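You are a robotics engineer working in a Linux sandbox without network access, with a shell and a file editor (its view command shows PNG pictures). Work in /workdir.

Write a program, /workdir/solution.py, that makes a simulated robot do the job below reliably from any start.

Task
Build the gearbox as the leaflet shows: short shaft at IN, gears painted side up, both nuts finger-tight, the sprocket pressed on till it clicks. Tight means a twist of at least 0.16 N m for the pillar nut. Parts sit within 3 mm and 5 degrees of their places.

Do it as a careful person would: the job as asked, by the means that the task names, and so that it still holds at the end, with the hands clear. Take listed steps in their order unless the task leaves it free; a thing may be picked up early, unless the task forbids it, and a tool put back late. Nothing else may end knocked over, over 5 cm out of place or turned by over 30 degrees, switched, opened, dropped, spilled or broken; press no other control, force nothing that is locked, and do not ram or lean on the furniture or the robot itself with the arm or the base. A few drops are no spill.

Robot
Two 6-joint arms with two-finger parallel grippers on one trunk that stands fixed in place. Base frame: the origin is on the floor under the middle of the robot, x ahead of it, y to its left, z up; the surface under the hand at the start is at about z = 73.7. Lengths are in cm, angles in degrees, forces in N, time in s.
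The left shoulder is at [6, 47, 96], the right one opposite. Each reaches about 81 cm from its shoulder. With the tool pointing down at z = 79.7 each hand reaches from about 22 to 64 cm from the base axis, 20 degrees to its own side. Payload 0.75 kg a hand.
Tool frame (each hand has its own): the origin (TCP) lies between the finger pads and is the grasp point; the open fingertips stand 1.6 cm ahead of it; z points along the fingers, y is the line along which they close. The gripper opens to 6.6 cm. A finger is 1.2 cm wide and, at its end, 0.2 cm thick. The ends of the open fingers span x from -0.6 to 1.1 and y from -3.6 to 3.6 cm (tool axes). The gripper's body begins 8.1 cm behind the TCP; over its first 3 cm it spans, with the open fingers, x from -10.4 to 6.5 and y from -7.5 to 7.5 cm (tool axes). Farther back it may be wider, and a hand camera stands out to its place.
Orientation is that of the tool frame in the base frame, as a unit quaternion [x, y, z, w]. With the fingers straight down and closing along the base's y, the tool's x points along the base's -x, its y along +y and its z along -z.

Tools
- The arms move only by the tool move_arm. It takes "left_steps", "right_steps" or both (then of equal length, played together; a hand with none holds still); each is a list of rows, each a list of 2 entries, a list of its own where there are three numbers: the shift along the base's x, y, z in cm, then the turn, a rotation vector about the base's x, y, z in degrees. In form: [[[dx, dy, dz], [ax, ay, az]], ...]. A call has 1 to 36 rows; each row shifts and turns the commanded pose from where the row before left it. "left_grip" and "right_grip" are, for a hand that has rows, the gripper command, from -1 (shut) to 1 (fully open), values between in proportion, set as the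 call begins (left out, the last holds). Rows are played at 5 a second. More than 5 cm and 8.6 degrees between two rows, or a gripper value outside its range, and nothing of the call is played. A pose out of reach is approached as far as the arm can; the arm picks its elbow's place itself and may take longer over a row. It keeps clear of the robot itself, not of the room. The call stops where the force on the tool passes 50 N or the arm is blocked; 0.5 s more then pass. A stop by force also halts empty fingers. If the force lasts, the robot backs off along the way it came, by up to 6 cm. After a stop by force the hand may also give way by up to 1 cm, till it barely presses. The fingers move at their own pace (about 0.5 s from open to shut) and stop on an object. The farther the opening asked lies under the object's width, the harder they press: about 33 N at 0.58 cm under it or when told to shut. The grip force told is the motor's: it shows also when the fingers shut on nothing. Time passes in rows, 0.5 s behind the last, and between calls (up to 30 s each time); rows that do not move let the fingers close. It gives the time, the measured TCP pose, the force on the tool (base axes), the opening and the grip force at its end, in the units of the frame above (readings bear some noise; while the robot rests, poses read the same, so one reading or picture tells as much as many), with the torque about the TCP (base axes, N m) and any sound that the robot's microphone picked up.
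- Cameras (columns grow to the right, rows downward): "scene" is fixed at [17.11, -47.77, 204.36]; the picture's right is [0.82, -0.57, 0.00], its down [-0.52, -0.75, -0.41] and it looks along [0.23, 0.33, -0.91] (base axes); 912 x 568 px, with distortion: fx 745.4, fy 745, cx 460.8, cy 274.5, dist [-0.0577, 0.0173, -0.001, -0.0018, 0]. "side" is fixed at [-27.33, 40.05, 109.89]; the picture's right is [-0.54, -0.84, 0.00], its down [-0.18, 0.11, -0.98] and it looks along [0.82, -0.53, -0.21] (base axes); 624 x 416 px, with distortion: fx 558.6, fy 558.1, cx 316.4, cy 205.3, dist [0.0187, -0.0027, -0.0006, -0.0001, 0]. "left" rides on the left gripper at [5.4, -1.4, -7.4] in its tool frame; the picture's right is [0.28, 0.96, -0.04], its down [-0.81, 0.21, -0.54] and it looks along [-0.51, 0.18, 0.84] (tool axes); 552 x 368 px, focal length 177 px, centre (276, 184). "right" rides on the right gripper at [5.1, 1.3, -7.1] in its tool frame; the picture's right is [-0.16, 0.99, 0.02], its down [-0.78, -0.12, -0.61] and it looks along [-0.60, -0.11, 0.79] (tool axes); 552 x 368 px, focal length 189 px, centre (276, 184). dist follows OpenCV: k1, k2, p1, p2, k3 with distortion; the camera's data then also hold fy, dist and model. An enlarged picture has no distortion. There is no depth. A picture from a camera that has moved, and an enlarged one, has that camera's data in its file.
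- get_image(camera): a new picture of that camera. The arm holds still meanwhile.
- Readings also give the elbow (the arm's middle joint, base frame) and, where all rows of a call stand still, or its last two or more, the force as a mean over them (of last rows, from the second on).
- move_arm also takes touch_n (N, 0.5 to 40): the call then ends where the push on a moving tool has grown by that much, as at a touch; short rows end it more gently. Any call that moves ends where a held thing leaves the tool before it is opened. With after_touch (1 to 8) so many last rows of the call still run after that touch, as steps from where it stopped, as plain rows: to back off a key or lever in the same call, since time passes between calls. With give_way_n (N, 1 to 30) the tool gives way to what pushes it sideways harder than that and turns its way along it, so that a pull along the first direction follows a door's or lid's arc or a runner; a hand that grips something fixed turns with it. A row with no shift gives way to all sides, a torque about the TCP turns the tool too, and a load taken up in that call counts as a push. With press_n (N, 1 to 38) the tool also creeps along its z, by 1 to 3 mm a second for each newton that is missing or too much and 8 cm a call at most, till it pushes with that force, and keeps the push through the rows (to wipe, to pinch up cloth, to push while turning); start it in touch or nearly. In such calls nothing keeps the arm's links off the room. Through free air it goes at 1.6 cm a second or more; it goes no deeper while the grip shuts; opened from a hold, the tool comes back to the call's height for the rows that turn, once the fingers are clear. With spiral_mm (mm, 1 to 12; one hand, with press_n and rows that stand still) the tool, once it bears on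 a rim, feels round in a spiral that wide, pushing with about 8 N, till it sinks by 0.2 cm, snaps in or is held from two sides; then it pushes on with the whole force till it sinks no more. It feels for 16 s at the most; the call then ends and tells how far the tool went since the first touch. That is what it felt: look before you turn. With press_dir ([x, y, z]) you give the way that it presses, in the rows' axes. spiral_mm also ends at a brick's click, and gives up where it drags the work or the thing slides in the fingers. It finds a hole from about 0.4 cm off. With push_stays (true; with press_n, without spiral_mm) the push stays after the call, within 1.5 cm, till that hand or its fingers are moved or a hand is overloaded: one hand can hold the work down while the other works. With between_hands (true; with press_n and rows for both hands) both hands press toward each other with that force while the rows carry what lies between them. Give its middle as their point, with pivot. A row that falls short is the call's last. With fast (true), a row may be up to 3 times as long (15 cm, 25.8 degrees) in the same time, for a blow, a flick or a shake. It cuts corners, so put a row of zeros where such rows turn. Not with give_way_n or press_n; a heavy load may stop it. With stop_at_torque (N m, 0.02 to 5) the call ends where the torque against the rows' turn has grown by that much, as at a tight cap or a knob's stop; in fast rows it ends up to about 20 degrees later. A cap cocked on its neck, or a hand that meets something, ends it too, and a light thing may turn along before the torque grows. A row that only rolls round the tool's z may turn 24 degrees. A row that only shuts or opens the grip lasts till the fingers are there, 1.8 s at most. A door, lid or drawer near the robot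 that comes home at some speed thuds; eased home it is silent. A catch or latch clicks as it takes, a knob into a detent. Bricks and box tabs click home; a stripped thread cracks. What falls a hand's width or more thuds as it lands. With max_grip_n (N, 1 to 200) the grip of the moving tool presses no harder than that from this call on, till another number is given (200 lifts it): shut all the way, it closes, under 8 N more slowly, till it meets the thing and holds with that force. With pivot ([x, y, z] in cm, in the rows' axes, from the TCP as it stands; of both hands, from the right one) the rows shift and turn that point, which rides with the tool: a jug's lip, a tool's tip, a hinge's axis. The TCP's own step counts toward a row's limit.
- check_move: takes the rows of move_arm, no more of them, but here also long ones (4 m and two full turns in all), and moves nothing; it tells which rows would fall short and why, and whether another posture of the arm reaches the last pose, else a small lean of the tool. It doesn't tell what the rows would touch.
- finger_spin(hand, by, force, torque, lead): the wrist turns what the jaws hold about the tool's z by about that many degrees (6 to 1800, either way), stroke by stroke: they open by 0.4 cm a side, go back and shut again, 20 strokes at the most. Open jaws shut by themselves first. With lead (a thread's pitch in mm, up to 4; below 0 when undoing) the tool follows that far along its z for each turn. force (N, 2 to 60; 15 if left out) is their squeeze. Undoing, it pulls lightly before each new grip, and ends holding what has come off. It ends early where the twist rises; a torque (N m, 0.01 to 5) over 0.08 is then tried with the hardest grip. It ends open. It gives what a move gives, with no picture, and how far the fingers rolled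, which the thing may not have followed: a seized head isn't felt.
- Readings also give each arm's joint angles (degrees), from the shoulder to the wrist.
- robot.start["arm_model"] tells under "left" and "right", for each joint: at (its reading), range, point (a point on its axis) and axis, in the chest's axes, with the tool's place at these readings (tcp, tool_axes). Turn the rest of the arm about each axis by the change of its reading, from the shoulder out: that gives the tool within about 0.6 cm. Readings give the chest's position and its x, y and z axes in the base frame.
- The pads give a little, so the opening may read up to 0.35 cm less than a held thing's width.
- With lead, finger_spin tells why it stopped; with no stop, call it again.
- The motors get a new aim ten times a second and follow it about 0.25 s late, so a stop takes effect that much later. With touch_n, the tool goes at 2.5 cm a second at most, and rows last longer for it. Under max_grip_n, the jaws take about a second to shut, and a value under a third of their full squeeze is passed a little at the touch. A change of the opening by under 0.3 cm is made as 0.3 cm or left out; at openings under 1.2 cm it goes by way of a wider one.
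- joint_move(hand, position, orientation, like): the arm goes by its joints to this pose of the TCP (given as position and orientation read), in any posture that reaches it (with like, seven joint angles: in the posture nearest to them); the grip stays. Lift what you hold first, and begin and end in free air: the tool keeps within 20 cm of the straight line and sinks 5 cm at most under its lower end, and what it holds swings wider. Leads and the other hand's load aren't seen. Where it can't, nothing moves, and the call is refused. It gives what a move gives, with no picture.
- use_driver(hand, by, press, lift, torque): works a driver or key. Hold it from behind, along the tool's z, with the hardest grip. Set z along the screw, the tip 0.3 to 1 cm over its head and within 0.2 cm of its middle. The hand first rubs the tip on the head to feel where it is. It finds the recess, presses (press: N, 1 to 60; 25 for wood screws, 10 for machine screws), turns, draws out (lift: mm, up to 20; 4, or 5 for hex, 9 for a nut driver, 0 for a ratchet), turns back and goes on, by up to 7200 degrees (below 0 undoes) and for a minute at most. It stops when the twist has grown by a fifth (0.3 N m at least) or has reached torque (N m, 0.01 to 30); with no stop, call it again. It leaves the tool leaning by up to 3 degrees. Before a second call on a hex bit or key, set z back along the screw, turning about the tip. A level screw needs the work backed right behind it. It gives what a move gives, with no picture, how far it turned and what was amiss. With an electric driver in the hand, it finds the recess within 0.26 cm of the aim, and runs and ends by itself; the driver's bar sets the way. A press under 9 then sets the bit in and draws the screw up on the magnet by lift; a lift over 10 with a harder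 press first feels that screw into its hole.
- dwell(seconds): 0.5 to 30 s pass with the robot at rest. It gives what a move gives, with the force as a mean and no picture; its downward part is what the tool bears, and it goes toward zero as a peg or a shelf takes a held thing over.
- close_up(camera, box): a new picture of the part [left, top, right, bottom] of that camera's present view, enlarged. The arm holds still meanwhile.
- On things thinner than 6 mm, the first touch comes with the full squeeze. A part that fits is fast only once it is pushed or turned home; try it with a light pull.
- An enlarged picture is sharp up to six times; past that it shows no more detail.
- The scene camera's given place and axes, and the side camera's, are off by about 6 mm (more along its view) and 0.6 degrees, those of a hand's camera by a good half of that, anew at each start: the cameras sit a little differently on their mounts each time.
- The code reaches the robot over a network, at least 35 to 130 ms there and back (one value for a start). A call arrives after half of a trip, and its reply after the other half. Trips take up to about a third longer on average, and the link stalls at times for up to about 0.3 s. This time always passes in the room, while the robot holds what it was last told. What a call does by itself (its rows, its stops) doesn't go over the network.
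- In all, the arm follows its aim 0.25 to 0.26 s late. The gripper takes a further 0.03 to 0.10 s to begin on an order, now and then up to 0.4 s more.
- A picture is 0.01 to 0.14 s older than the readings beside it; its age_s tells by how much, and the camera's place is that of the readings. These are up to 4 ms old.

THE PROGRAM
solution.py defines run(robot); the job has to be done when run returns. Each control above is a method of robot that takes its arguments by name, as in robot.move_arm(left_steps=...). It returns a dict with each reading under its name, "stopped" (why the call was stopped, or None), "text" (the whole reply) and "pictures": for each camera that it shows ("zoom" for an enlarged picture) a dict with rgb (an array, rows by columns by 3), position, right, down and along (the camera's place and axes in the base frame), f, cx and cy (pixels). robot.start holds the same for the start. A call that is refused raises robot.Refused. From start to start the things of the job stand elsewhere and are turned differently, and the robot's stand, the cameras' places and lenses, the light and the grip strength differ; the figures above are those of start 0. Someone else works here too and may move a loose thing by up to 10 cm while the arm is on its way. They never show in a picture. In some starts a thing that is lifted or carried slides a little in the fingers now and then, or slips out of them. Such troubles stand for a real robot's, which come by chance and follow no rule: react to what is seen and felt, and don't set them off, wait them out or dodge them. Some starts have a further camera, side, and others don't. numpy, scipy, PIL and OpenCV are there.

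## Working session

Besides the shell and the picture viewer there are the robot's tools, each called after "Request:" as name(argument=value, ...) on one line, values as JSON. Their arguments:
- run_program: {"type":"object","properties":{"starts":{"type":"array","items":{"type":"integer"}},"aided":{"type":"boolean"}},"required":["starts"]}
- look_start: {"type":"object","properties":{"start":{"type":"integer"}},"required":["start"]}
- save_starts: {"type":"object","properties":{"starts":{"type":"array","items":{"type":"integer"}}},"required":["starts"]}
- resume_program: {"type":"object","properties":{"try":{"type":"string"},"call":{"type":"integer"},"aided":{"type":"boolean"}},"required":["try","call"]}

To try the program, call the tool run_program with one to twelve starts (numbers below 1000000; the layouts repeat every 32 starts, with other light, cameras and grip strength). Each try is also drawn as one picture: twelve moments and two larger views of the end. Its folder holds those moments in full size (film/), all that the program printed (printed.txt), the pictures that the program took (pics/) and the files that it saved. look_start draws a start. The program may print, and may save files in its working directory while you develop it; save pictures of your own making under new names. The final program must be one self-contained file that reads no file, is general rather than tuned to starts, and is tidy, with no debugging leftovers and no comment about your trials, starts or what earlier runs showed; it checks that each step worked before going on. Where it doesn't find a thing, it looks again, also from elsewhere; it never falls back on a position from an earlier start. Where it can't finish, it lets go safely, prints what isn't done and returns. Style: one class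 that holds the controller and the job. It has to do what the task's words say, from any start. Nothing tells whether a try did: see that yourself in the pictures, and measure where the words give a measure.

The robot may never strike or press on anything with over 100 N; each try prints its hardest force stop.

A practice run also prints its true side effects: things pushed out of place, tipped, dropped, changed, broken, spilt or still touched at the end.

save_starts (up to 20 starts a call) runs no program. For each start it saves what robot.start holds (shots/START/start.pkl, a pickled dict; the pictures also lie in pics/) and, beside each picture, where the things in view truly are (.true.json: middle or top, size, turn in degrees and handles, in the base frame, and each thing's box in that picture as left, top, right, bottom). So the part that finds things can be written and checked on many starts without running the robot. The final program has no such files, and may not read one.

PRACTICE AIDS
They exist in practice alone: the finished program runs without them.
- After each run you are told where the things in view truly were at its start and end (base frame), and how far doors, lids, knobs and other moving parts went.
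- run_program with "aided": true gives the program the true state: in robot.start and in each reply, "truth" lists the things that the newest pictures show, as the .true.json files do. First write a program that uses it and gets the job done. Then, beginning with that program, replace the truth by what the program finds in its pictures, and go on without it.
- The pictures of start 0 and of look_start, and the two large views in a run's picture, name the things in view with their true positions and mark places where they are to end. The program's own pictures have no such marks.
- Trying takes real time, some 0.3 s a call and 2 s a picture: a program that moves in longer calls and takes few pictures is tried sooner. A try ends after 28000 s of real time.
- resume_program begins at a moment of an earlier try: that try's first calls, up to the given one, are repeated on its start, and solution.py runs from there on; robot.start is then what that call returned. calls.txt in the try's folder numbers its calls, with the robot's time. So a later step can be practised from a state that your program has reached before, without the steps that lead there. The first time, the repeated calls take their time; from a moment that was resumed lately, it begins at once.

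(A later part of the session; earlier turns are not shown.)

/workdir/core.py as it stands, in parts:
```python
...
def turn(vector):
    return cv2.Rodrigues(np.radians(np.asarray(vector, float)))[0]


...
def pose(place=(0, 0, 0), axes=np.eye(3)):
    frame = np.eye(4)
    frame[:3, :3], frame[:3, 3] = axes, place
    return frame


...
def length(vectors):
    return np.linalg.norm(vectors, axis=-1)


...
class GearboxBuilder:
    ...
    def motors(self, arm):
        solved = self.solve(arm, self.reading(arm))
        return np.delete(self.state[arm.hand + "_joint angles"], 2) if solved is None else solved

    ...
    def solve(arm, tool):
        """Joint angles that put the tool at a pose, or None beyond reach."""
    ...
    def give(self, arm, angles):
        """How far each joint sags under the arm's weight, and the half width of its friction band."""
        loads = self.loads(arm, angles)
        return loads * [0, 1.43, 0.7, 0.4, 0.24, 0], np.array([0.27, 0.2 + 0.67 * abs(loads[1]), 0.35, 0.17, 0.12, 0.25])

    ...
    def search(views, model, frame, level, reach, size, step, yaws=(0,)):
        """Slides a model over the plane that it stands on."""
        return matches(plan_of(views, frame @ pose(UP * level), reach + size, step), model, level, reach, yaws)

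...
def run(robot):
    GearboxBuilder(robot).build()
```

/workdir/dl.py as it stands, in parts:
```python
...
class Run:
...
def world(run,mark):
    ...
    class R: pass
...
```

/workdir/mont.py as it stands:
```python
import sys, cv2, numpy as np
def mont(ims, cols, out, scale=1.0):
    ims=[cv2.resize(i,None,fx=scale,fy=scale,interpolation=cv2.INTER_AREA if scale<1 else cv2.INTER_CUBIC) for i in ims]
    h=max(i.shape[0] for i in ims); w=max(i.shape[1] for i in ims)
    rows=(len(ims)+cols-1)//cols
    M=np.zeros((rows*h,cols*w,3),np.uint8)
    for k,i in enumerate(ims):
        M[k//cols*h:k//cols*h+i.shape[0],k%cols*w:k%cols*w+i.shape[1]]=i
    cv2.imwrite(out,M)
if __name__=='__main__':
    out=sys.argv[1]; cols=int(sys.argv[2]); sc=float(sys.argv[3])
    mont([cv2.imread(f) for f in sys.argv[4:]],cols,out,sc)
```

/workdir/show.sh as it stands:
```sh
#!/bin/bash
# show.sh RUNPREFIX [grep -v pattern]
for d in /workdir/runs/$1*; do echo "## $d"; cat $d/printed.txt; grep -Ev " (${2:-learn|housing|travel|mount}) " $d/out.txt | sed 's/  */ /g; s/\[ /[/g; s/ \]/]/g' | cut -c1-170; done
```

```bash
cd /workdir && ./show.sh 024_start6 | awk '/MARK t11/{f=1} f' | cut -c1-130 | head -120
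```

```text
459 p197 MARK t11 t=720
459 p197 strokes left 0 300 0.85
465 p199 stroke 0.85 [0. -0.01 -0.03] 1.20 TRUE [0.2 -0.1 0.9] y-139 t0
467 p199 swung 300 False [0.01 0.01 -0.03] 1.18 0.07 33.10 TRUE [0.2 -0.1 0.8] y-84 t0
473 p199 stroke 0.75 [-0.08 0.09 -0.14] 1.15 TRUE [0.2 -0.1 0.8] y-85 t0
475 p199 swung 300 False [-0.1 0. -0.12] 1.15 0.08 33.10 TRUE [0.2 -0.1 0.7] y-27 t0
480 p199 stroke 0.64 [0.01 0.02 -0.04] 1.15 TRUE [0.2 -0.1 0.7] y-27 t0
482 p199 swung 300 False [-0.04 0.01 -0.01] 1.15 0.14 33.60 TRUE [0.2 -0.1 0.6] y33 t0
489 p199 stroke 0.54 [0.04 -0.05 0.01] 1.15 TRUE [0.2 -0.1 0.6] y32 t0
491 p199 swung 300 False [0.05 -0.02 0.03] 1.15 0.08 32.90 TRUE [0.2 -0.1 0.5] y92 t0
497 p199 stroke 0.44 [-0.02 0.04 -0.] 1.15 TRUE [0.2 -0.1 0.5] y92 t0
499 p199 swung 300 False [-0.04 -0.01 0.] 1.15 0.11 33.10 TRUE [0.2 -0.1 0.4] y152 t0
507 p199 stroke 0.33 [0.02 -0.01 0.01] 1.15 TRUE [0.2 -0.1 0.4] y152 t0
509 p199 swung 300 False [0.02 0.04 0.04] 1.15 0.08 32.90 TRUE [0.2 -0.1 0.3] y-148 t0
514 p199 stroke 0.23 [0.02 -0.02 0.01] 1.15 TRUE [0.2 -0.1 0.3] y-148 t0
516 p199 swung 300 False [0.01 0. 0.05] 1.15 0.11 32.90 TRUE [0.2 -0.1 0.2] y-87 t0
523 p199 stroke 0.12 [-0.03 0.05 -0.04] 1.15 TRUE [0.2 -0.1 0.2] y-88 t0
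525 p199 swung 300 False [-0.04 0.02 -0.01] 1.15 0.30 32.70 TRUE [0.2 -0.1 0.1] y-27 t0
530 p199 stroke 0.02 [-0.06 0.07 -0.02] 1.15 TRUE [0.2 -0.1 0.1] y-27 t0
531 p199 REPLY stopped in row 3 (left hand): the torque grew by the amount asked; the commanded pose is now the measured one []
531 p199 swung 4 True [-0.04 0.03 -0.02] 1.15 -0.44 33.50 TRUE [0.2 -0.1 0.1] y-33 t0
532 p199 swung 12 False [0.01 0. -0.01] 1.18 0.50 32.90 TRUE [0.2 -0.1 0.1] y-35 t0
533 p199 swung 20 False [-0.03 0.03 -0.01] 1.20 0.52 33.70 TRUE [0.2 -0.1 0.1] y-38 t0
534 p199 swung 28 False [-0.01 0.04 -0.03] 1.27 0.45 33.00 TRUE [0.2 -0.1 0.1] y-38 t0
536 p199 TWIST 0.24
539 p201 seen nut 0.60 95 [-0.01 -0.01 0.15] TRUE [0.2 -0.1 -0.1] y-38 t0
539 p201 MARK p12 t=956
539 p201 ===== nut right 30 1.5
545 p203 spot nut 0.96 1.00 106 [40.11 -11.05 74.94] [-0.09 -0. 0.12]
548 p205 spot nut 0.93 0.80 96 [40.17 -11.04 74.96] [0.06 0.01 0.02]
549 p205 at grasp [0.01 -0.02 0.01] [-0. -0.11 0.01 -0.3 -0.24 0.13]
550 p205 gripped 1.30 1.43
553 p207 hold 0.85 0.84 124 [0.07 -0. 0.03] [-0.03 0.03 -0.37] [-0.35 0.12 -0.36] TRUE [0.1 -0.2 0.] y-74 t1
558 p209 hold 0.64 0.66 125 [-0.01 -0. 0.03] [-0.01 -0.01 -0.09] [-0.09 -0.09 -0.09] TRUE [0.1 -0.1 -0.] y-104 t0
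561 p211 hold 0.74 0.75 125 [0.01 0. -0.02] [-0.01 0.04 -0.12] [-0.05 0.3 -0.05] TRUE [0.2 -0.2 -0.1] y-103 t0
562 p211 lined [-0.08 0. 0.19] [-0.1 0.03 0.25]
563 p211 stuck [0.01 0.05 -0.28]
564 p211 entered [-0. 0.04 -0.28] TRUE [0.1 -0.2 0.] y-106 t0
565 p211 push 4 [0.02 0.05 0.85] [-0.2, -1.1, 13.7] 1.30 TRUE [0.1 -0.2 0.] y-106 t0
566 p211 push 6 [0.02 0.04 0.85] [-2.9, -2.4, 15.6] 1.30 TRUE [0.1 -0.2 0.] y-106 t0
567 p211 push 8 [0.04 0.05 0.85] [2.3, 0.3, 21.0] 1.30 TRUE [0.1 -0.2 0.] y-106 t0
568 p211 push 10 [0.04 0.04 0.85] [-1.2, -0.7, 20.8] 1.30 TRUE [0.1 -0.2 0.] y-106 t0
569 p211 down [0. 0.04 0.86]
574 p213 seen nut 0.80 96 [-0.01 0.03 0.83] TRUE [0.2 -0.2 0.] y-107 t0
574 p213 MARK t12 t=1008
574 p213 strokes right -38 120.00 0.83
584 p215 stroke 0.83 [-0.02 -0.04 -0.08] 1.23 TRUE [0.1 -0.2 0.9] y-106 t0
585 p215 swung 120 False [-0.04 -0.03 -0.09] 1.18 0.11 33.10 TRUE [0.1 -0.2 0.8] y142 t0
590 p215 stroke 0.79 [-0.04 0. -0.04] 1.15 TRUE [0.1 -0.2 0.8] y143 t0
591 p215 swung 120 False [0.01 -0.03 -0.04] 1.15 0.12 33.60 TRUE [0.1 -0.2 0.8] y26 t0
595 p215 stroke 0.75 [-0. -0.07 0.01] 1.15 TRUE [0.1 -0.2 0.8] y26 t0
596 p215 swung 120 False [-0.1 0.01 -0.02] 1.15 0.05 32.80 TRUE [0.1 -0.2 0.8] y-93 t0
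600 p215 stroke 0.71 [-0. -0.04 -0.16] 1.15 TRUE [0.1 -0.2 0.8] y-93 t0
601 p215 swung 120 False [-0.08 -0.02 -0.16] 1.15 0.10 33.20 TRUE [0.1 -0.2 0.7] y147 t0
606 p215 stroke 0.67 [-0.05 -0. 0.01] 1.15 TRUE [0.1 -0.2 0.7] y146 t0
607 p215 swung 120 False [0.03 -0.01 0.02] 1.15 0.11 33.20 TRUE [0.1 -0.2 0.7] y27 t0
614 p215 stroke 0.62 [-0.05 0.04 0.34] 1.15 TRUE [0.1 -0.2 0.7] y27 t0
615 p215 swung 120 False [0.06 -0.01 0.34] 1.15 0.05 33.60 TRUE [0.1 -0.2 0.6] y-93 t0
619 p215 stroke 0.58 [-0. -0.07 0.] 1.15 TRUE [0.1 -0.2 0.6] y-93 t0
620 p215 swung 120 False [-0.07 -0. 0.01] 1.15 0.08 32.80 TRUE [0.1 -0.2 0.6] y147 t0
624 p215 stroke 0.54 [-0.01 -0.07 -0.01] 1.15 TRUE [0.1 -0.2 0.6] y147 t0
625 p215 swung 120 False [-0.06 -0.01 -0.] 1.15 0.04 32.50 TRUE [0.1 -0.2 0.6] y27 t0
629 p215 stroke 0.50 [0.02 -0.03 -0.] 1.15 TRUE [0.1 -0.2 0.6] y27 t0
630 p215 swung 120 False [-0.06 -0.01 0.01] 1.15 0.17 33.00 TRUE [0.1 -0.2 0.5] y-93 t0
635 p215 stroke 0.46 [0.03 -0.07 -0.15] 1.15 TRUE [0.1 -0.2 0.5] y-93 t0
636 p215 swung 120 False [-0.09 -0.02 -0.15] 1.15 0.13 33.20 TRUE [0.1 -0.2 0.5] y148 t0
640 p215 stroke 0.42 [-0.02 -0.01 0.01] 1.15 TRUE [0.1 -0.2 0.5] y148 t0
641 p215 swung 120 False [-0.03 -0.03 0.02] 1.15 0.11 33.00 TRUE [0.1 -0.2 0.4] y28 t0
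646 p215 stroke 0.37 [-0.03 -0.02 -0.07] 1.15 TRUE [0.1 -0.2 0.4] y27 t0
647 p215 swung 120 False [-0.04 -0.01 -0.07] 1.15 0.14 33.10 TRUE [0.1 -0.2 0.4] y-92 t0
651 p215 stroke 0.33 [-0.01 -0.07 -0.03] 1.15 TRUE [0.1 -0.2 0.4] y-93 t0
652 p215 swung 120 False [-0.05 0.02 -0.03] 1.15 0.06 33.20 TRUE [0.1 -0.2 0.4] y147 t0
656 p215 stroke 0.29 [0. -0.07 -0.04] 1.15 TRUE [0.1 -0.2 0.4] y147 t0
657 p215 swung 120 False [-0.08 -0.02 -0.03] 1.15 0.07 32.70 TRUE [0.1 -0.2 0.3] y27 t0
661 p215 stroke 0.25 [0. 0.02 0.05] 1.15 TRUE [0.1 -0.2 0.3] y27 t0
662 p215 swung 120 False [-0.02 -0. 0.07] 1.15 0.06 32.60 TRUE [0.1 -0.2 0.3] y-93 t0
668 p215 stroke 0.21 [-0.04 0.02 0.24] 1.15 TRUE [0.1 -0.2 0.3] y-94 t0
669 p215 swung 120 False [0.03 -0.03 0.19] 1.15 0.07 33.00 TRUE [0.1 -0.2 0.2] y146 t0
673 p215 stroke 0.17 [-0.01 0.01 0.] 1.15 TRUE [0.1 -0.2 0.2] y146 t0
674 p215 swung 120 False [0.02 -0.02 -0.01] 1.15 0.08 32.60 TRUE [0.1 -0.2 0.2] y28 t0
680 p215 stroke 0.12 [0.02 -0.1 0.] 1.15 TRUE [0.1 -0.2 0.2] y27 t0
681 p215 swung 120 False [-0.14 -0.01 0.02] 1.15 0.14 33.10 TRUE [0.1 -0.2 0.2] y-92 t0
686 p215 stroke 0.08 [-0.04 0.01 -0.05] 1.15 TRUE [0.1 -0.2 0.2] y-93 t0
687 p215 swung 120 False [-0.01 -0. -0.02] 1.15 0.12 32.90 TRUE [0.1 -0.2 0.1] y147 t0
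694 p215 stroke 0.04 [-0.1 0.13 -0.03] 1.15 TRUE [0.1 -0.2 0.1] y147 t0
695 p215 swung 120 False [0.15 -0.03 -0.04] 1.15 0.09 32.70 TRUE [0.1 -0.2 0.1] y27 t0
699 p215 stroke -0.00 [-0. -0.01 -0.02] 1.15 TRUE [0.1 -0.2 0.1] y27 t0
700 p215 REPLY stopped in row 4 (right hand): the torque grew by the amount asked; the commanded pose is now the measured one []
700 p215 swung 19 True [-0.01 -0.11 0.] 1.15 -0.36 32.80 TRUE [0.1 -0.2 0.1] y8 t0
701 p215 swung 27 False [0.01 -0.14 -0.01] 1.15 0.44 33.50 TRUE [0.1 -0.2 0.1] y5 t0
702 p215 swung 35 False [0.01 -0.17 -0.01] 1.18 0.47 32.80 TRUE [0.1 -0.2 0.1] y2 t0
703 p215 swung 43 False [-0.04 -0.25 -0.03] 1.20 0.45 33.60 TRUE [0.1 -0.2 0.1] y2 t0
704 p215 REPLY stopped in row 9 (right hand): the held thing left the tool; the commanded pose is now the measured one []
704 p215 SETBACK stopped in row 9 (right hand): the held thing left the tool; the commanded pose is now the measured one
704 p215 MARK safe704 t=1285
710 p217 seen nut 0.78 96 [-0.02 -0.03 0.15] TRUE [0.1 -0.1 -0.1] y2 t0
710 p217 MARK t12 t=1294
710 p217 strokes right -38 120.00 0.15
717 p219 stroke 0.15 [-0.04 0.08 -0.3] 1.30 TRUE [0.1 -0.2 0.1] y2 t0
718 p219 REPLY stopped in row 6 (right hand): the torque grew by the amount asked; the commanded pose is now the measured one []
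718 p219 swung 28 True [-0. -0.15 -0.23] 1.15 -0.21 32.30 TRUE [0.1 -0.2 0.1] y-1 t0
719 p219 swung 36 False [-0.02 -0.15 -0.23] 1.15 0.49 33.30 TRUE [0.1 -0.2 0.1] y-1 t0
720 p219 swung 44 False [-0.04 -0.22 -0.25] 1.20 0.43 32.80 TRUE [0.1 -0.2 0.1] y-2 t0
721 p219 swung 52 False [-0.07 -0.27 -0.25] 1.20 0.42 32.80 TRUE [0.1 -0.2 0.1] y-2 t0
722 p219 REPLY stopped in row 8 (right hand): the held thing left the tool; the commanded pose is now the measured one []
722 p219 SETBACK stopped in row 8 (right hand): the held thing left the tool; the commanded pose is now the measured one
722 p219 MARK safe722 t=1316
728 p221 seen nut 0.87 95 [0. -0.01 0.09] TRUE [0.1 -0.2 -0.] y-2 t0
728 p221 MARK t12 t=1325
728 p221 strokes right -38 120.00 0.09
735 p223 stroke 0.09 [0.02 -0.07 -0.2] 1.30 TRUE [0.1 -0.2 0.1] y-2 t0
736 p223 REPLY stopped in row 8 (right hand): the torque grew by the amount asked; the commanded pose is now the measured one []
736 p223 swung 45 True [-0.06 -0.22 -0.13] 1.25 0.01 32.80 TRUE [0.1 -0.2 0.1] y-2 t0
737 p223 swung 53 False [-0.1 -0.26 -0.16] 1.25 0.41 32.60 TRUE [0.1 -0.2 0.1] y-2 t0
738 p223 swung 61 False [-0.19 -0.29 -0.16] 1.18 0.18 32.80 TRUE [0.1 -0.2 0.1] y-2 t0
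739 p223 swung 69 False [-0.31 -0.3 -0.17] 1.10 0.20 32.80 TRUE [0.1 -0.2 0.1] y-2 t0
740 p223 REPLY stopped in row 4 (right hand): the held thing left the tool; the commanded pose is now the measured one []
740 p223 SETBACK stopped in row 4 (right hand): the held thing left the tool; the commanded pose is now the measured one
740 p223 MARK safe740 t=1346
746 p225 seen nut 0.91 95 [0.01 -0.01 0.08] TRUE [0.1 -0.2 -0.] y-2 t0
```

```bash
cd /workdir && ./show.sh 024_start6 | awk '$1>=746' | cut -c1-130 | head -34; ./show.sh 024_start4 | awk '$1>=688 && $1<=720' | cut -c1-130; grep -h "strokes" runs/02[34]*/out.txt | awk '{print $5,$6}' | sort | uniq -c
```

```text
746 p225 seen nut 0.91 95 [0.01 -0.01 0.08] TRUE [0.1 -0.2 -0.] y-2 t0
746 p225 MARK t12 t=1354
746 p225 strokes right -38 120.00 0.08
756 p227 stroke 0.08 [0.01 -0.04 -0.29] 1.30 TRUE [0.1 -0.2 0.1] y-2 t0
757 p227 REPLY stopped in row 6 (right hand): the torque grew by the amount asked; the commanded pose is now the measured one []
757 p227 swung 35 True [-0.02 -0.17 -0.27] 1.15 -0.08 33.30 TRUE [0.1 -0.2 0.1] y-2 t0
758 p227 swung 43 False [-0.01 -0.26 -0.28] 1.20 0.42 32.80 TRUE [0.1 -0.2 0.1] y-2 t0
759 p227 swung 51 False [-0.08 -0.28 -0.26] 1.20 0.41 32.60 TRUE [0.1 -0.2 0.1] y-2 t0
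760 p227 swung 59 False [-0.21 -0.33 -0.28] 1.12 0.13 32.90 TRUE [0.1 -0.2 0.1] y-2 t0
761 p227 REPLY stopped in row 7 (right hand): the held thing left the tool; the commanded pose is now the measured one []
761 p227 SETBACK stopped in row 7 (right hand): the held thing left the tool; the commanded pose is now the measured one
761 p227 MARK safe761 t=1378
767 p229 seen nut 0.86 95 [0.01 -0.02 0.11] TRUE [0.1 -0.1 -0.] y-2 t0
767 p229 MARK t12 t=1387
767 p229 strokes right -38 120.00 0.11
774 p231 stroke 0.11 [0.02 -0.05 -0.08] 1.30 TRUE [0.1 -0.2 0.1] y-2 t0
775 p231 REPLY stopped in row 15 (right hand): the held thing left the tool; the commanded pose is now the measured one []
775 p231 SETBACK stopped in row 15 (right hand): the held thing left the tool; the commanded pose is now the measured one
775 p231 MARK safe775 t=1406
781 p233 seen nut 0.86 95 [-0.01 -0.01 0.12] TRUE [0.2 -0.2 -0.1] y-2 t0
781 p233 MARK t12 t=1414
781 p233 strokes right -38 120.00 0.12
790 p235 stroke 0.12 [-0.03 0.02 0.18] 1.30 TRUE [0.1 -0.2 0.1] y-2 t0
791 p235 REPLY stopped in row 7 (right hand): the torque grew by the amount asked; the commanded pose is now the measured one []
791 p235 swung 30 True [0.01 0.1 0.22] 1.15 -0.16 32.90 TRUE [0.1 -0.2 0.1] y-3 t0
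792 p235 swung 38 False [0.03 0.11 0.22] 1.20 0.47 32.60 TRUE [0.1 -0.2 0.1] y-3 t0
793 p235 swung 46 False [0.04 0.12 0.22] 1.27 0.43 32.80 TRUE [0.1 -0.2 0.1] y-3 t0
795 p235 TWIST 0.23
799 p237 seen nut 0.88 95 [-0.02 0.02 0.09] TRUE [0.2 -0.2 -0.] y-3 t0
799 p237 MARK p13 t=1444
799 p237 ===== sprocket right 30 1.6
802 p239 spot sprocket 0.81 0.90 118 [56.59 -10.41 75.14] [-0.08 0.07 0.32]
805 p241 spot sprocket 0.73 0.76 113 [56.61 -10.46 75.08] [0.02 -0.05 -0.06]
807 p241 at grasp [-0.04 0.07 0.03] [-0.08 -0.08 0.22 -0.02 -0.05 0.04]
691 p239 stroke -0.01 [0.26 0.16 0.29] 1.21 TRUE [0.5 0.3 -0.1] y62 t0
692 p239 REPLY stopped in row 3 (right hand): the torque grew by the amount asked; the commanded pose is now the measured one []
692 p239 swung 6 True [0.37 0.2 0.28] 1.19 -0.04 31.60 TRUE [0.5 0.3 -0.1] y57 t0
693 p239 swung 14 False [0.4 0.17 0.28] 1.22 0.37 31.90 TRUE [0.5 0.3 -0.1] y57 t0
694 p239 swung 22 False [0.52 0.1 0.26] 1.26 0.29 31.90 TRUE [0.5 0.3 -0.1] y57 t0
695 p239 swung 30 False [1.04 -0.05 0.31] 0.68 0.06 32.60 TRUE [0.5 0.3 -0.1] y57 t0
696 p239 REPLY stopped in row 3 (right hand): the held thing left the tool; the commanded pose is now the measured one []
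696 p239 SETBACK stopped in row 3 (right hand): the held thing left the tool; the commanded pose is now the measured one
696 p239 MARK safe696 t=1206
703 p241 seen nut 0.96 95 [-0.03 -0.01 0.05] TRUE [0.6 0.3 -0.1] y56 t0
703 p241 MARK t12 t=1219
703 p241 strokes right 0 300 0.05
710 p243 stroke 0.05 [-0. 0.04 0.07] 1.17 TRUE [0.5 0.3 -0.1] y56 t0
711 p243 REPLY stopped in row 3 (right hand): the torque grew by the amount asked; the commanded pose is now the measured one []
711 p243 swung 4 True [0.01 0.05 0.08] 1.21 -0.02 32.10 TRUE [0.5 0.3 -0.1] y56 t0
712 p243 swung 12 False [-0.09 0.04 0.09] 1.28 0.36 31.40 TRUE [0.5 0.3 -0.1] y56 t0
714 p243 TWIST 0.23
719 p245 seen nut 0.96 95 [-0.04 -0.01 0.07] TRUE [0.6 0.3 -0.1] y56 t0
719 p245 MARK p13 t=1250
719 p245 relay right 40 [28.38 -1.51 74.65]
      7 -12 120.00
      4 -19 120.00
      2 -26 60.00
      6 -38 120.00
     11 0 300
```

```bash
cd /workdir && python3 - <<'E'
import glob,re
for d in sorted(glob.glob('runs/02[234]*')):
    L=open(d+'/out.txt').read().split('\n'); cur=None
    for l in L:
        if ' strokes ' in l: cur=[l.split()[4]]; run=[]; on=False
        m=re.search(r'swung (\S+) (\S+) \[(.*?)\] (\S+) (\S+) (\S+) TRUE.* y(\S+)',l)
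        if m:
            if m[2]=='True': on=True
            if on or float(m[1])%60: cur.append('%s/%s/%s'%(m[4],m[5],m[7])+('*' if m[2]=='True' else ''))
            else: run.append(float(m[5]))
        if cur and ('TWIST' in l or 'SETBACK' in l):
            print(d[5:],cur[0],'run',run and '%.2f %.2f'%(sorted(run)[len(run)//2],run[-1]),' '.join(cur[1:][-6:]),'S' if 'SETB' in l else ''); cur=None
E
```

```text
022_start0 -19 run 0.09 0.09 1.15/-0.01/-19* 1.20/0.39/-20 1.26/0.29/-20 
022_start0 -32 run 0.12 0.14 1.14/-0.13/8* 1.17/0.42/7 1.22/0.37/7 
022_start10 0 run 0.12 0.14 1.22/-0.28/-112* 1.22/0.25/-118 1.25/0.44/-120 1.31/0.39/-120 
022_start10 0 run 0.11 0.07 1.22/-0.29/96* 1.22/0.39/93 1.22/0.43/87 1.31/0.42/87 
022_start5 0 run 0.07 0.08 1.22/-0.15/19* 1.22/0.38/15 1.26/0.38/11 1.32/0.40/11 
022_start5 0 run 0.10 0.10 1.22/-0.18/-2* 1.22/0.40/-6 1.28/0.44/-8 1.34/0.33/-8 
023_start1 0 run 0.13 0.45  
023_start1 0 run 0.13 0.17 1.20/-0.35/28* 1.23/0.48/26 1.25/0.58/21 1.32/0.40/21 
023_start11 0 run 0.13 0.13 1.15/-0.13/78* 1.15/0.42/75 1.23/0.39/75 
023_start11 -19 run 0.11 0.07 1.15/-0.21/39* 1.15/0.41/36 1.20/0.41/33 
023_start13 -12 run 0.10 0.10  
023_start2 0 run 0.08 0.03 1.22/0.40/-20 1.25/0.32/-21 1.18/0.37/-21 1.18/0.07/-21* 1.25/0.31/-21 1.29/0.20/-21 
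023_start3 -26 run 0.09 0.10 1.21/-0.20/1* 1.21/0.34/-3 1.25/0.33/-7 1.33/0.33/-7 
023_start3 -12 run 0.12 0.09 1.21/-0.20/-61* 1.21/0.42/-65 1.29/0.42/-68 
024_start13 -12 run 0.10 0.08 1.39/0.26/106 1.35/0.17/106 1.20/-0.21/105* 1.22/0.43/102 1.25/0.42/99 1.31/0.40/98 
024_start13 0 run 0.12 0.34 1.22/-0.15/-79* 1.25/0.47/-79 1.33/0.36/-79 
024_start14 -19 run 0.12 0.13 1.17/-0.10/-45* 1.20/0.40/-47 1.26/0.32/-48 
024_start2 0 run 0.09 0.09 1.18/0.34/-15 1.18/0.37/-19 1.25/0.32/-19 1.18/0.42/-19 1.22/-0.02/-19* 1.29/0.28/-20 
024_start2 -12 run 0.10 0.10 1.18/0.06/0* 1.18/0.42/-5 1.25/0.33/-6 1.29/0.28/-6 
024_start4 -19 run 0.09 0.08 1.17/-0.15/-147* 1.19/0.41/-150 1.24/0.32/-151 1.31/0.26/-151 
024_start4 0 run 0.15 0.35 1.19/-0.04/57* 1.22/0.37/57 1.26/0.29/57 0.68/0.06/57 S
024_start4 0 run [] 1.21/-0.02/56* 1.28/0.36/56 
024_start6 0 run 0.11 0.30 1.15/-0.44/-33* 1.18/0.50/-35 1.20/0.52/-38 1.27/0.45/-38 
024_start6 -38 run 0.10 0.09 1.15/-0.36/8* 1.15/0.44/5 1.18/0.47/2 1.20/0.45/2 S
024_start6 -38 run [] 1.15/-0.21/-1* 1.15/0.49/-1 1.20/0.43/-2 1.20/0.42/-2 S
024_start6 -38 run [] 1.25/0.01/-2* 1.25/0.41/-2 1.18/0.18/-2 1.10/0.20/-2 S
024_start6 -38 run [] 1.15/-0.08/-2* 1.20/0.42/-2 1.20/0.41/-2 1.12/0.13/-2 S
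024_start6 -38 run []  S
024_start6 -38 run [] 1.15/-0.16/-3* 1.20/0.47/-3 1.27/0.43/-3 
024_start7 0 run 0.11 0.15 1.22/-0.28/-98* 1.22/0.45/-101 1.26/0.51/-106 1.33/0.47/-106 
024_start7 -12 run 0.11 0.10 1.18/0.10/-115 1.22/-0.28/-65* 1.22/0.43/-69 1.22/0.54/-74 1.29/0.44/-75 1.33/0.44/-76 
024_start8 -26 run 0.08 0.23 1.14/0.11/41 1.14/0.12/33 1.18/-0.32/-75* 1.18/0.50/-78 1.22/0.47/-80 1.29/0.41/-81 
024_start8 0 run 0.10 0.15 1.18/-0.27/-145* 1.18/0.43/-150 1.18/0.53/-155 1.25/0.45/-157 1.33/0.31/-157 
```

```bash
cd /workdir && ./show.sh 024_start2 | awk '$1>=820' | cut -c1-140 | head -70;  ./show.sh 024_start2 | awk '$1>=140 && $1<=225' | cut -c1-140 | grep -v found
```

```text
822 p298 spot sprocket 0.73 0.78 111 [52.89 -3.39 73.37] [0.03 -0.07 -0.1]
823 p298 at grasp [-0.03 -0.08 -0.08] [0.14 0.88 -1.5 0.04 0.49 -0.64]
824 p298 gripped 2.24 2.40
827 p300 hold 0.85 0.87 161 [0.03 -0. 0.14] [-0.04 -0.01 0.82] [0.03 1.16 1.54] TRUE [0. 0.3 -0.] y-115 t1
833 p302 hold 0.62 0.82 165 [0.07 0.02 -0.02] [-1.87 4.13 1.97] [-1.87 4.13 1.97] TRUE [0. 0.2 -0.2] y-64 t5
836 p304 hold 0.80 0.82 165 [0.01 0.01 -0.03] [0.01 0.02 -0.04] [0.06 0.32 0.02] TRUE [-0. 0.2 -0.1] y-64 t1
840 p304 lined [0.59 0.65 1.8] [1.59 -1.39 0.18]
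841 p304 stuck [0.7 0.82 0.46]
842 p304 entered [0.47 0.43 0.14] TRUE [0. 0.2 -0.1] y-64 t1
846 p306 hold 0.80 0.80 164 [-0.01 -0.01 0.02] [-0. 0.02 0.15] [-0.11 0.14 0.11] TRUE [0. 0.2 -0.1] y-64 t1
850 p306 lined [0.74 0.82 2.22] [2.14 -1.73 0.01]
851 p306 stuck [0.65 0.68 0.14]
852 p306 entered [0.45 0.54 0.11] TRUE [-0.1 0.2 -0.1] y-64 t2
856 p308 hold 0.74 0.74 163 [0.01 0.01 -0.05] [0.01 -0.04 0.19] [0.14 -1.06 0.15] TRUE [0. 0.3 -0.2] y-64 t1
860 p308 lined [0.36 0.68 1.08] [1.4 -0.98 0.12]
861 p308 stuck [0.54 0.82 0.75]
862 p308 entered [0.32 0.28 0.16] TRUE [-0. 0.3 -0.1] y-64 t3
866 p310 hold 0.73 0.78 162 [0.01 0. -0.02] [0. -0.06 0.01] [0.14 -1.35 -0.05] TRUE [0. 0.3 -0.2] y-64 t1
870 p310 lined [0.62 0.58 1.18] [1.51 -1.18 -0.32]
871 p310 stuck [0.58 0.67 0.5]
872 p310 entered [0.25 0.28 0.19] TRUE [0. 0.2 -0.2] y-64 t3
876 p312 hold 0.74 0.76 163 [0. 0. -0.] [0.01 -0.05 0.15] [0. -1.65 -0.09] TRUE [-0. 0.3 -0.2] y-64 t1
880 p312 lined [0.29 0.59 1.07] [1.57 -0.77 -0.19]
881 p312 stuck [0.56 0.68 0.19]
882 p312 entered [0.11 0.43 0.19] TRUE [-0. 0.3 -0.2] y-64 t4
886 p314 hold 0.63 0.76 160 [-0.03 -0.01 0.01] [0.32 -2.81 0.08] [0.32 -2.81 0.08] TRUE [-0. 0.2 -0.2] y-64 t3
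890 p314 lined [0.31 0.5 1.03] [0.97 -0.99 -0.14]
891 p314 stuck [0.34 0.78 0.14]
892 p314 entered [0.26 0.24 0.16] TRUE [-0.1 0.2 -0.1] y-64 t2
893 p314 SETBACK the sprocket won't start
893 p314 MARK safe893 t=1701
916 p327 found sprocket 0.83 TRUE [0.1 0.2 -0.] y-118 t0
916 p327 ===== sprocket right 35 3.0
920 p329 spot sprocket 0.85 0.94 118 [53.13 -3.19 73.44] [0.12 -0.06 0.26]
923 p331 spot sprocket 0.70 0.87 99 [53.1 -3.24 73.32] [-0.03 -0.05 -0.12]
926 p331 at grasp [-0.04 0.07 -0.04] [-0.04 1.02 -1.6 0.37 0.11 -0.75]
927 p331 gripped 2.28 2.40
930 p333 hold 0.86 0.85 162 [0.12 0.01 -0.] [0.01 0.03 -0.21] [-0.17 1.11 -0.07] TRUE [0. 0.3 -0.] y-118 t0
935 p335 hold 0.71 0.78 163 [-0.01 0.01 0.04] [0.15 0.02 -4.52] [2.43 1.82 -3.89] TRUE [-0. 0.3 0.] y-100 t2
938 p337 hold 0.67 0.76 162 [0.07 0. -0.12] [2.19 1.39 0.48] [2.19 1.39 0.48] TRUE [-0. 0.2 -0.2] y-99 t3
942 p337 lined [0.56 0.76 1.68] [1.84 -1.51 0.13]
943 p337 stuck [0.6 0.66 0.14]
944 p337 entered [0.45 0.35 0.13] TRUE [-0.1 0.2 -0.1] y-99 t1
948 p339 hold 0.74 0.75 161 [0. 0. -0.03] [0.05 -0.01 -0.15] [0.54 -0.43 0.09] TRUE [-0. 0.2 -0.2] y-100 t0
952 p339 lined [0.25 0.43 0.87] [0.93 -0.5 -0.23]
953 p339 stuck [0.43 0.6 0.16]
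954 p339 entered [0.42 0.4 0.13] TRUE [-0. 0.3 -0.1] y-99 t2
958 p341 hold 0.71 0.74 161 [0. 0. -0.01] [0.02 -0.04 0.05] [0.26 -1.61 -0.09] TRUE [0. 0.3 -0.2] y-99 t1
962 p341 lined [0.39 0.64 1.09] [1.56 -1.06 -0.03]
963 p341 stuck [0.62 0.7 0.17]
964 p341 entered [0.37 0.33 0.13] TRUE [-0.1 0.3 -0.2] y-99 t4
968 p343 hold 0.63 0.76 161 [-0.03 -0.01 0.03] [0.56 -3.5 -0.45] [0.56 -3.5 -0.45] TRUE [-0. 0.3 -0.2] y-99 t3
972 p343 lined [0.38 0.49 1.08] [1.13 -1.06 0.02]
973 p343 stuck [0.25 0.52 0.12]
974 p343 entered [0.03 0.08 -0.87] TRUE [0. 0.3 -0.1] y-98 t2
975 p343 push 4 [0.07 0.18 0.16] [-5.6, -8.1, 9.3] 2.24 TRUE [-0. 0.2 -0.1] y-98 t1
976 p343 push 6 [0.15 0.26 0.07] [-3.3, -5.5, 13.7] 2.24 TRUE [-0.1 0.2 -0.] y-97 t0
977 p343 push 8 [0.16 0.28 0.04] [-1.9, -2.6, 15.3] 2.24 TRUE [-0.1 0.2 0.] y-97 t0
978 p343 push 10 [0.15 0.27 0.02] [-5.2, -5.6, 16.7] 2.24 TRUE [-0.1 0.2 0.] y-97 t0
979 p343 down [0.11 0.21 0.14]
984 p345 seen sprocket 0.71 118 [-0.01 -0.04 0.28] TRUE [-0. 0.2 -0.2] y-97 t0
993 p347 push 7 [-0.11 0.15 0.05] [-7.3, 5.7, 15.8] 1.60 TRUE [0.1 -0.1 0.] y-97 t0
994 p347 push 10 [-0.03 0.05 0.02] [-4.7, 3.7, 22.1] 1.60 TRUE [0. 0. 0.] y-97 t0
995 p347 REPLY ['heard: snap']
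995 p347 push 13 [-0.05 0.07 -0.09] [-1.3, 1.4, 26.5] 1.60 TRUE [0. 0. 0.1] y-97 t0
996 p347 down [0.02 -0.05 0.]
1000 p349 seen sprocket 0.64 118 [0.01 0.02 0.13] TRUE [-0.1 0.2 -0.2] y-97 t0
1000 p349 MARK safe1000 t=1878
1003 p350 MARK end t=1887
1003 p350 wall 2545.18 cpu 222.69 {'move_arm': 1997, 'joint_move': 10, 'get_image': 105, 'close_up': 130}
143 p78 seen long shaft 0.80 111 [-0.01 0.01 -0.01] TRUE [-0. 0.2 -0.] y-79 t0
143 p78 MARK p2 t=272
143 p78 ===== small red gear left 30 1.1
146 p80 spot small red gear 0.95 0.99 108 [26.34 31.15 73.08] [0.15 -0.07 -0.11]
149 p82 spot small red gear 0.93 0.98 108 [26.25 31.19 73.2] [-0.09 0.04 0.12]
150 p82 at grasp [0.02 0.01 -0.07] [-0.27 -0.07 0.14 0.04 0.14 -0.04]
151 p82 gripped 2.77 2.95
154 p84 hold 0.98 0.98 195 [-0.02 0. 0.04] [-0. -0. -0.06] [-0.12 -0.12 -0.12] TRUE [-0.2 0. 0.1] y-23 t0
155 p84 REPLY stopped in row 6 (left hand): the held thing left the tool; the commanded pose is now the measured one []
155 p84 SETBACK stopped in row 6 (left hand): the held thing left the tool; the commanded pose is now the measured one
155 p84 MARK safe155 t=291
190 p107 ===== small red gear left 30 1.1
194 p109 spot small red gear 0.90 0.94 108 [23.53 27.81 73.16] [0.11 -0.07 -0.1]
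197 p111 spot small red gear 0.01 0.00 108 [24.05 27.92 73.16] [0.52 0.11 -0.]
197 p111 SETBACK the small red gear is not where it was
197 p111 MARK safe197 t=393
```

```bash
cd /workdir && grep -E "at grasp|=====|relay|strokes|REPLY" runs/024_start2/out.txt | awk '$1>400' | sed 's/  */ /g' | cut -c1-110; python3 - <<'E'
import dl,numpy as np,core,pickle
from scipy.spatial.transform import Rotation as R
r,g=dl.world('024_start2','p13')
cmd={}
for e in r.log:
    a=e['args']
    if e['name']=='joint_move':
        cmd[a['hand']]=core.pose(a['position'],R.from_quat(a['orientation']).as_matrix()); print(e['n'],'joint_move',a['hand'],np.array(e['state'][a['hand']+'_position'])-a['position'],e['state']['text'][:0])
    if e['name']=='move_arm':
        h='left' if 'left_steps' in a else 'right'; arm=g.arms[h=='right']
        if h in cmd:
            worst=0; lim=99
            for s,t in a[h+'_steps']:
                cmd[h]=core.pose(cmd[h][:3,3]+s,core.turn(t)@cmd[h][:3,:3])
                w=core.length(cmd[h][:3,3]-arm.wrist*cmd[h][:3,2]-arm.shoulder)-arm.upper-arm.fore; worst=max(worst,w+1)
                q=g.solve(arm,cmd[h])
                if q is not None: lim=min(lim,(q-arm.limits[:,0]).min(),(arm.limits[:,1]-q).min(),abs(q[4]))
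            if h=='right' and e['n']>455 and (worst>0.8 or lim<3 or e['n']%12==0 or 815<e['n']<835): print(e['n'],h,len(a[h+'_steps']),np.array(e['state'][h+'_position'])-cmd[h][:3,3],'%.2f %.1f'%(worst-1,lim),np.array(e['state'][h+'_joint angles']))
            if e['n']>850: break
E
```

```text
414 p206 ===== bearing left 35 2.7
424 p210 at grasp [ 0.06 0.02 -0.01] [-0.22 -0.06 -0.31 -0.17 0.32 0.14]
464 p222 relay right 24 [29.06 -0.39 73.23]
474 p226 at grasp [ 0.13 -0.02 0.06] [ 0.18 0.56 -0.95 0.21 -0.17 0.1 ]
484 p228 ===== bearing left 30 1.2
496 p232 at grasp [ 0.12 -0.05 0.07] [-0. -0.05 0.04 -0.33 0.08 0.29]
537 p244 ===== plate left 30 1.0
545 p248 at grasp [-0.1 0.03 -0.02] [-0.25 -0.1 -0.16 -0.24 -0.14 0.34]
566 p256 ===== nut left 30 1.6
575 p260 at grasp [ 0.01 -0.04 -0.04] [ 0.03 0.1 -0.59 -0.29 0.17 0.39]
593 p268 strokes left 0 300 0.69
644 p270 REPLY stopped in row 32 (left hand): the torque grew by the amount asked; the commanded pose is now t
654 p270 REPLY stopped in row 3 (left hand): the torque grew by the amount asked; the commanded pose is now th
660 p272 relay right 30 [29.05 -0.37 73.22]
672 p276 at grasp [ 0.09 -0.08 0.05] [ 0.23 0.59 -1.29 -0.28 0.59 0.17]
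682 p278 ===== nut left 30 1.5
692 p282 at grasp [ 0.02 0.03 -0.03] [ 0.04 0.03 -0.24 -0.05 0.12 -0.08]
711 p290 strokes left -12 120.00 0.72
804 p292 REPLY stopped in row 17 (left hand): the torque grew by the amount asked; the commanded pose is now t
814 p294 ===== sprocket right 35 3.7
823 p298 at grasp [-0.03 -0.08 -0.08] [ 0.14 0.88 -1.5 0.04 0.49 -0.64]
916 p327 ===== sprocket right 35 3.0
926 p331 at grasp [-0.04 0.07 -0.04] [-0.04 1.02 -1.6 0.37 0.11 -0.75]
995 p347 REPLY ['heard: snap']
1 joint_move left [-0.28  0.09 -0.69] 
3 joint_move right [-0.02 -0.04 -1.  ] 
158 joint_move left [-0.37  0.26 -0.65] 
480 right 21 [ 0.09 -0.04 -1.92] -1.00 22.6 [54.2 30.6  0.  83.1 27.8 58.6 98.8]
661 joint_move left [-0.33  0.23 -0.86] 
672 right 1 [-0.11 -0.34 -0.95] -1.00 29.4 [ 46.7  41.9   0.   95.  -45.8  31.7 -88.7]
810 joint_move left [-0.28  0.29 -1.17] 
816 right 36 [ 0.21 -0.   -1.01] -1.00 53.6 [ 24.   13.2   0.   86.   -7.7  55.4 -26.7]
817 right 29 [ 0.14 -0.3  -1.18] -1.00 28.3 [  49.1   43.     0.    65.8  -26.3   43.3 -130.6]
820 right 7 [ 0.1  -0.08 -1.  ] -1.00 19.2 [  49.    52.3    0.    68.1  -33.    33.1 -122.2]
823 right 6 [-0.12 -0.05 -1.03] -1.00 16.2 [  49.    55.2    0.    68.1  -35.    30.9 -119.6]
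824 right 2 [ 0.02 -0.01 -1.  ] -1.00 16.2 [  49.    55.3    0.    68.1  -35.9   30.6 -118.4]
825 right 7 [ 0.04 -0.07 -2.6 ] -1.00 18.3 [  49.    52.     0.    68.1  -33.1   33.2 -121.6]
828 right 7 [-0.23  0.03 -3.3 ] -1.00 22.6 [  49.1   43.     0.    64.6  -25.3   44.  -131.6]
829 right 36 [ 0.64 -0.11 -1.65] -1.00 23.6 [ 50.3  49.3   0.   44.7   9.1  48.9 113.2]
830 right 8 [ 0.55 -0.03 -1.62] -1.00 16.4 [ 50.7  55.    0.   41.6  13.7  49.1 157.8]
831 right 2 [ 0.73 -0.09 -3.05] -1.00 17.2 [ 50.8  55.1   0.   43.   14.8  46.2 156.7]
834 right 7 [ 0.58 -0.14 -1.55] -1.00 12.9 [ 51.3  60.3   0.   32.9  11.6  54.9 159.3]
840 right 2 [ 0.51 -0.02 -2.7 ] -1.00 14.4 [ 51.3  59.8   0.   33.3  11.9  54.7 159.1]
```

```bash
cd /workdir && cat > t29.py <<'E'
import dl,numpy as np,core,pickle,sys
from scipy.spatial.transform import Rotation as R
r,g=dl.world(sys.argv[1],'p0'); H=sys.argv[2]; cond=sys.argv[3]
cmd={}
for e in r.log:
    a=e['args']; n=e['n']
    if e['name']=='joint_move':
        cmd[a['hand']]=core.pose(a['position'],R.from_quat(a['orientation']).as_matrix())
    if e['name']=='move_arm':
        h='left' if 'left_steps' in a else 'right'; arm=g.arms[h=='right']
        if h in cmd:
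            for s,t in a[h+'_steps']: cmd[h]=core.pose(cmd[h][:3,3]+s,core.turn(t)@cmd[h][:3,:3])
            q=g.solve(arm,cmd[h]); g.state=e['state']; m=g.motors(arm)
            if h==H and eval(cond) and q is not None: print(n,len(a[h+'_steps']),q.round(1),'m-q-sag',m-q-g.give(arm,m)[0],'band %.2f'%g.give(arm,m)[1][1])
E
python3 t29.py 024_start2 right '(n>828 and n<852) or 464<n<484 or (n<400 and n%4==0)'
```

```text
4 35 [ 88.3 -25.8 114.7  -0.   89.9  59.8] m-q-sag [-0.61  0.52 -0.74  0.05 -0.16  0.14] band 0.39
20 8 [ 50.3  41.4  57.9  23.2  57.7 130.5] m-q-sag [ 0.19 -0.9   0.6  -0.11  0.03 -0.34] band 0.83
28 11 [ 44.2  58.8  26.9  16.5  72.6 141.6] m-q-sag [ 0.37 -0.09 -1.03 -0.05  0.53 -0.07] band 0.89
84 31 [ -8.5 -26.1 112.1  16.2  68.7 100.5] m-q-sag [ 0.51  0.11 -0.49  0.1  -0.22  0.44] band 0.40
160 31 [ 88.  -25.3 115.3   1.1  88.7  60.3] m-q-sag [-1.2   0.67 -1.08  0.73  0.05 -0.69] band 0.39
188 13 [ 26.7  34.   72.   31.6  54.9 114.4] m-q-sag [ 0.51 -0.36 -0.42  0.13  0.22 -0.12] band 0.78
200 31 [ 87.7 -25.7 115.9   1.2  88.7  59.8] m-q-sag [-1.17  0.76 -1.16  0.51 -0.35 -0.45] band 0.39
228 13 [ 26.6  34.   72.1  31.5  55.1 114.4] m-q-sag [ 0.44 -0.08 -0.7   0.1   0.31 -0.17] band 0.79
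466 36 [ 26.4  48.   48.1  21.5  67.1 123.3] m-q-sag [ 0.09 -0.36 -0.43 -0.23 -0.16  0.2 ] band 0.85
467 1 [ 27.4  50.   46.3  21.6  67.  123.9] m-q-sag [-0.16 -0.26 -0.54  0.28 -0.15 -0.2 ] band 0.86
470 7 [ 27.1  57.7  52.3  23.9  55.  118. ] m-q-sag [ 0.08 -0.11 -1.63  0.07  0.2   0.52] band 0.87
473 6 [ 27.1  60.3  52.2  24.6  52.6 116.7] m-q-sag [ 0.12 -0.54 -1.03 -0.08  0.03  0.74] band 0.87
474 1 [ 27.2  60.3  51.7  24.6  52.7 116.7] m-q-sag [ 0.04 -0.35 -0.56 -0.   -0.4   0.28] band 0.87
475 2 [ 27.2  60.3  51.7  24.6  52.7 116.7] m-q-sag [-0.02 -0.12 -1.01  0.2  -0.08  0.22] band 0.87
476 6 [ 27.1  55.5  52.6  23.6  55.5 118.6] m-q-sag [ 0.03  1.66 -1.76  0.07  0.28 -0.03] band 0.86
479 8 [ 27.   48.3  45.2  20.8  68.9 124.1] m-q-sag [ 0.22  1.44 -0.08  0.14 -0.42 -0.1 ] band 0.86
480 21 [54.3 28.3 83.3 27.8 59.  98.5] m-q-sag [-0.04  1.13 -0.83  0.07 -0.48  0.43] band 0.74
481 9 [53.9 42.1 86.5 33.5 45.1 88.8] m-q-sag [ 0.17 -0.21 -0.97  0.16  0.68  0.24] band 0.76
482 7 [54.  44.1 86.7 34.4 43.  87.5] m-q-sag [ 0.02 -0.22 -1.27 -0.06  0.26  0.34] band 0.76
483 2 [54.  44.1 86.7 34.4 43.  87.5] m-q-sag [ 0.01 -0.19 -1.06  0.05  0.06  0.26] band 0.76
829 36 [ 51.   46.4  47.5   8.   47.  115.2] m-q-sag [-0.75  1.53 -3.86  1.08  1.94 -1.86] band 0.87
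830 8 [ 51.1  52.   44.7  13.8  47.5 158.4] m-q-sag [-0.43  1.57 -4.01  0.    1.54 -0.57] band 0.89
831 2 [ 51.5  50.6  46.8  14.4  44.5 157.4] m-q-sag [-0.7   3.19 -4.77  0.51  1.76 -0.55] band 0.89
834 7 [ 51.9  57.1  36.6  11.5  53.  160.2] m-q-sag [-0.51  1.83 -4.78  0.02  1.97 -0.68] band 0.90
837 2 [ 51.7  55.4  37.4  12.2  52.3 159.5] m-q-sag [-0.38  2.93 -3.97 -0.03  1.12  0.03] band 0.90
838 2 [ 51.7  55.4  37.4  12.   52.9 159.3] m-q-sag [-0.28  3.1  -4.76  0.09  1.6   0.06] band 0.90
839 2 [ 51.6  55.4  37.4  12.1  52.4 159.2] m-q-sag [-0.23  2.85 -4.54 -0.1   1.2  -0.08] band 0.90
840 2 [ 51.7  55.4  37.4  12.2  52.9 159.5] m-q-sag [-0.36  2.99 -5.05 -0.09  1.69 -0.49] band 0.90
841 11 [ 51.6  57.5  38.6  12.4  50.7 159. ] m-q-sag [-0.32  1.86 -5.45  0.04  1.85 -0.28] band 0.90
842 10 [ 51.8  56.3  37.9  11.9  52.6 159.2] m-q-sag [-0.49  3.5  -5.63 -0.07  1.96 -0.07] band 0.90
843 3 [ 51.7  55.2  36.6  12.1  53.7 160. ] m-q-sag [-0.33  3.77 -5.74  0.21  2.11 -0.75] band 0.90
844 6 [ 51.6  55.4  37.3  11.9  52.6 159.6] m-q-sag [-0.25  3.63 -6.19  0.17  2.37 -0.35] band 0.90
847 2 [ 51.7  55.4  37.4  11.8  52.4 159.7] m-q-sag [-0.3   3.29 -4.39  0.12  1.25 -0.25] band 0.90
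848 2 [ 51.6  55.4  37.4  12.   52.8 159.3] m-q-sag [-0.26  3.31 -5.33 -0.05  1.83 -0.18] band 0.90
849 2 [ 51.7  55.4  37.4  12.   52.4 159.9] m-q-sag [-0.31  2.93 -4.09  0.22  1.74 -0.63] band 0.90
850 2 [ 51.7  55.4  37.4  11.7  52.5 159.8] m-q-sag [-0.39  3.   -5.6   0.23  2.03 -0.53] band 0.90
851 13 [ 51.7  57.6  38.6  12.2  50.7 159.1] m-q-sag [-0.33  1.49 -4.3   0.09  1.24 -0.6 ] band 0.90
```

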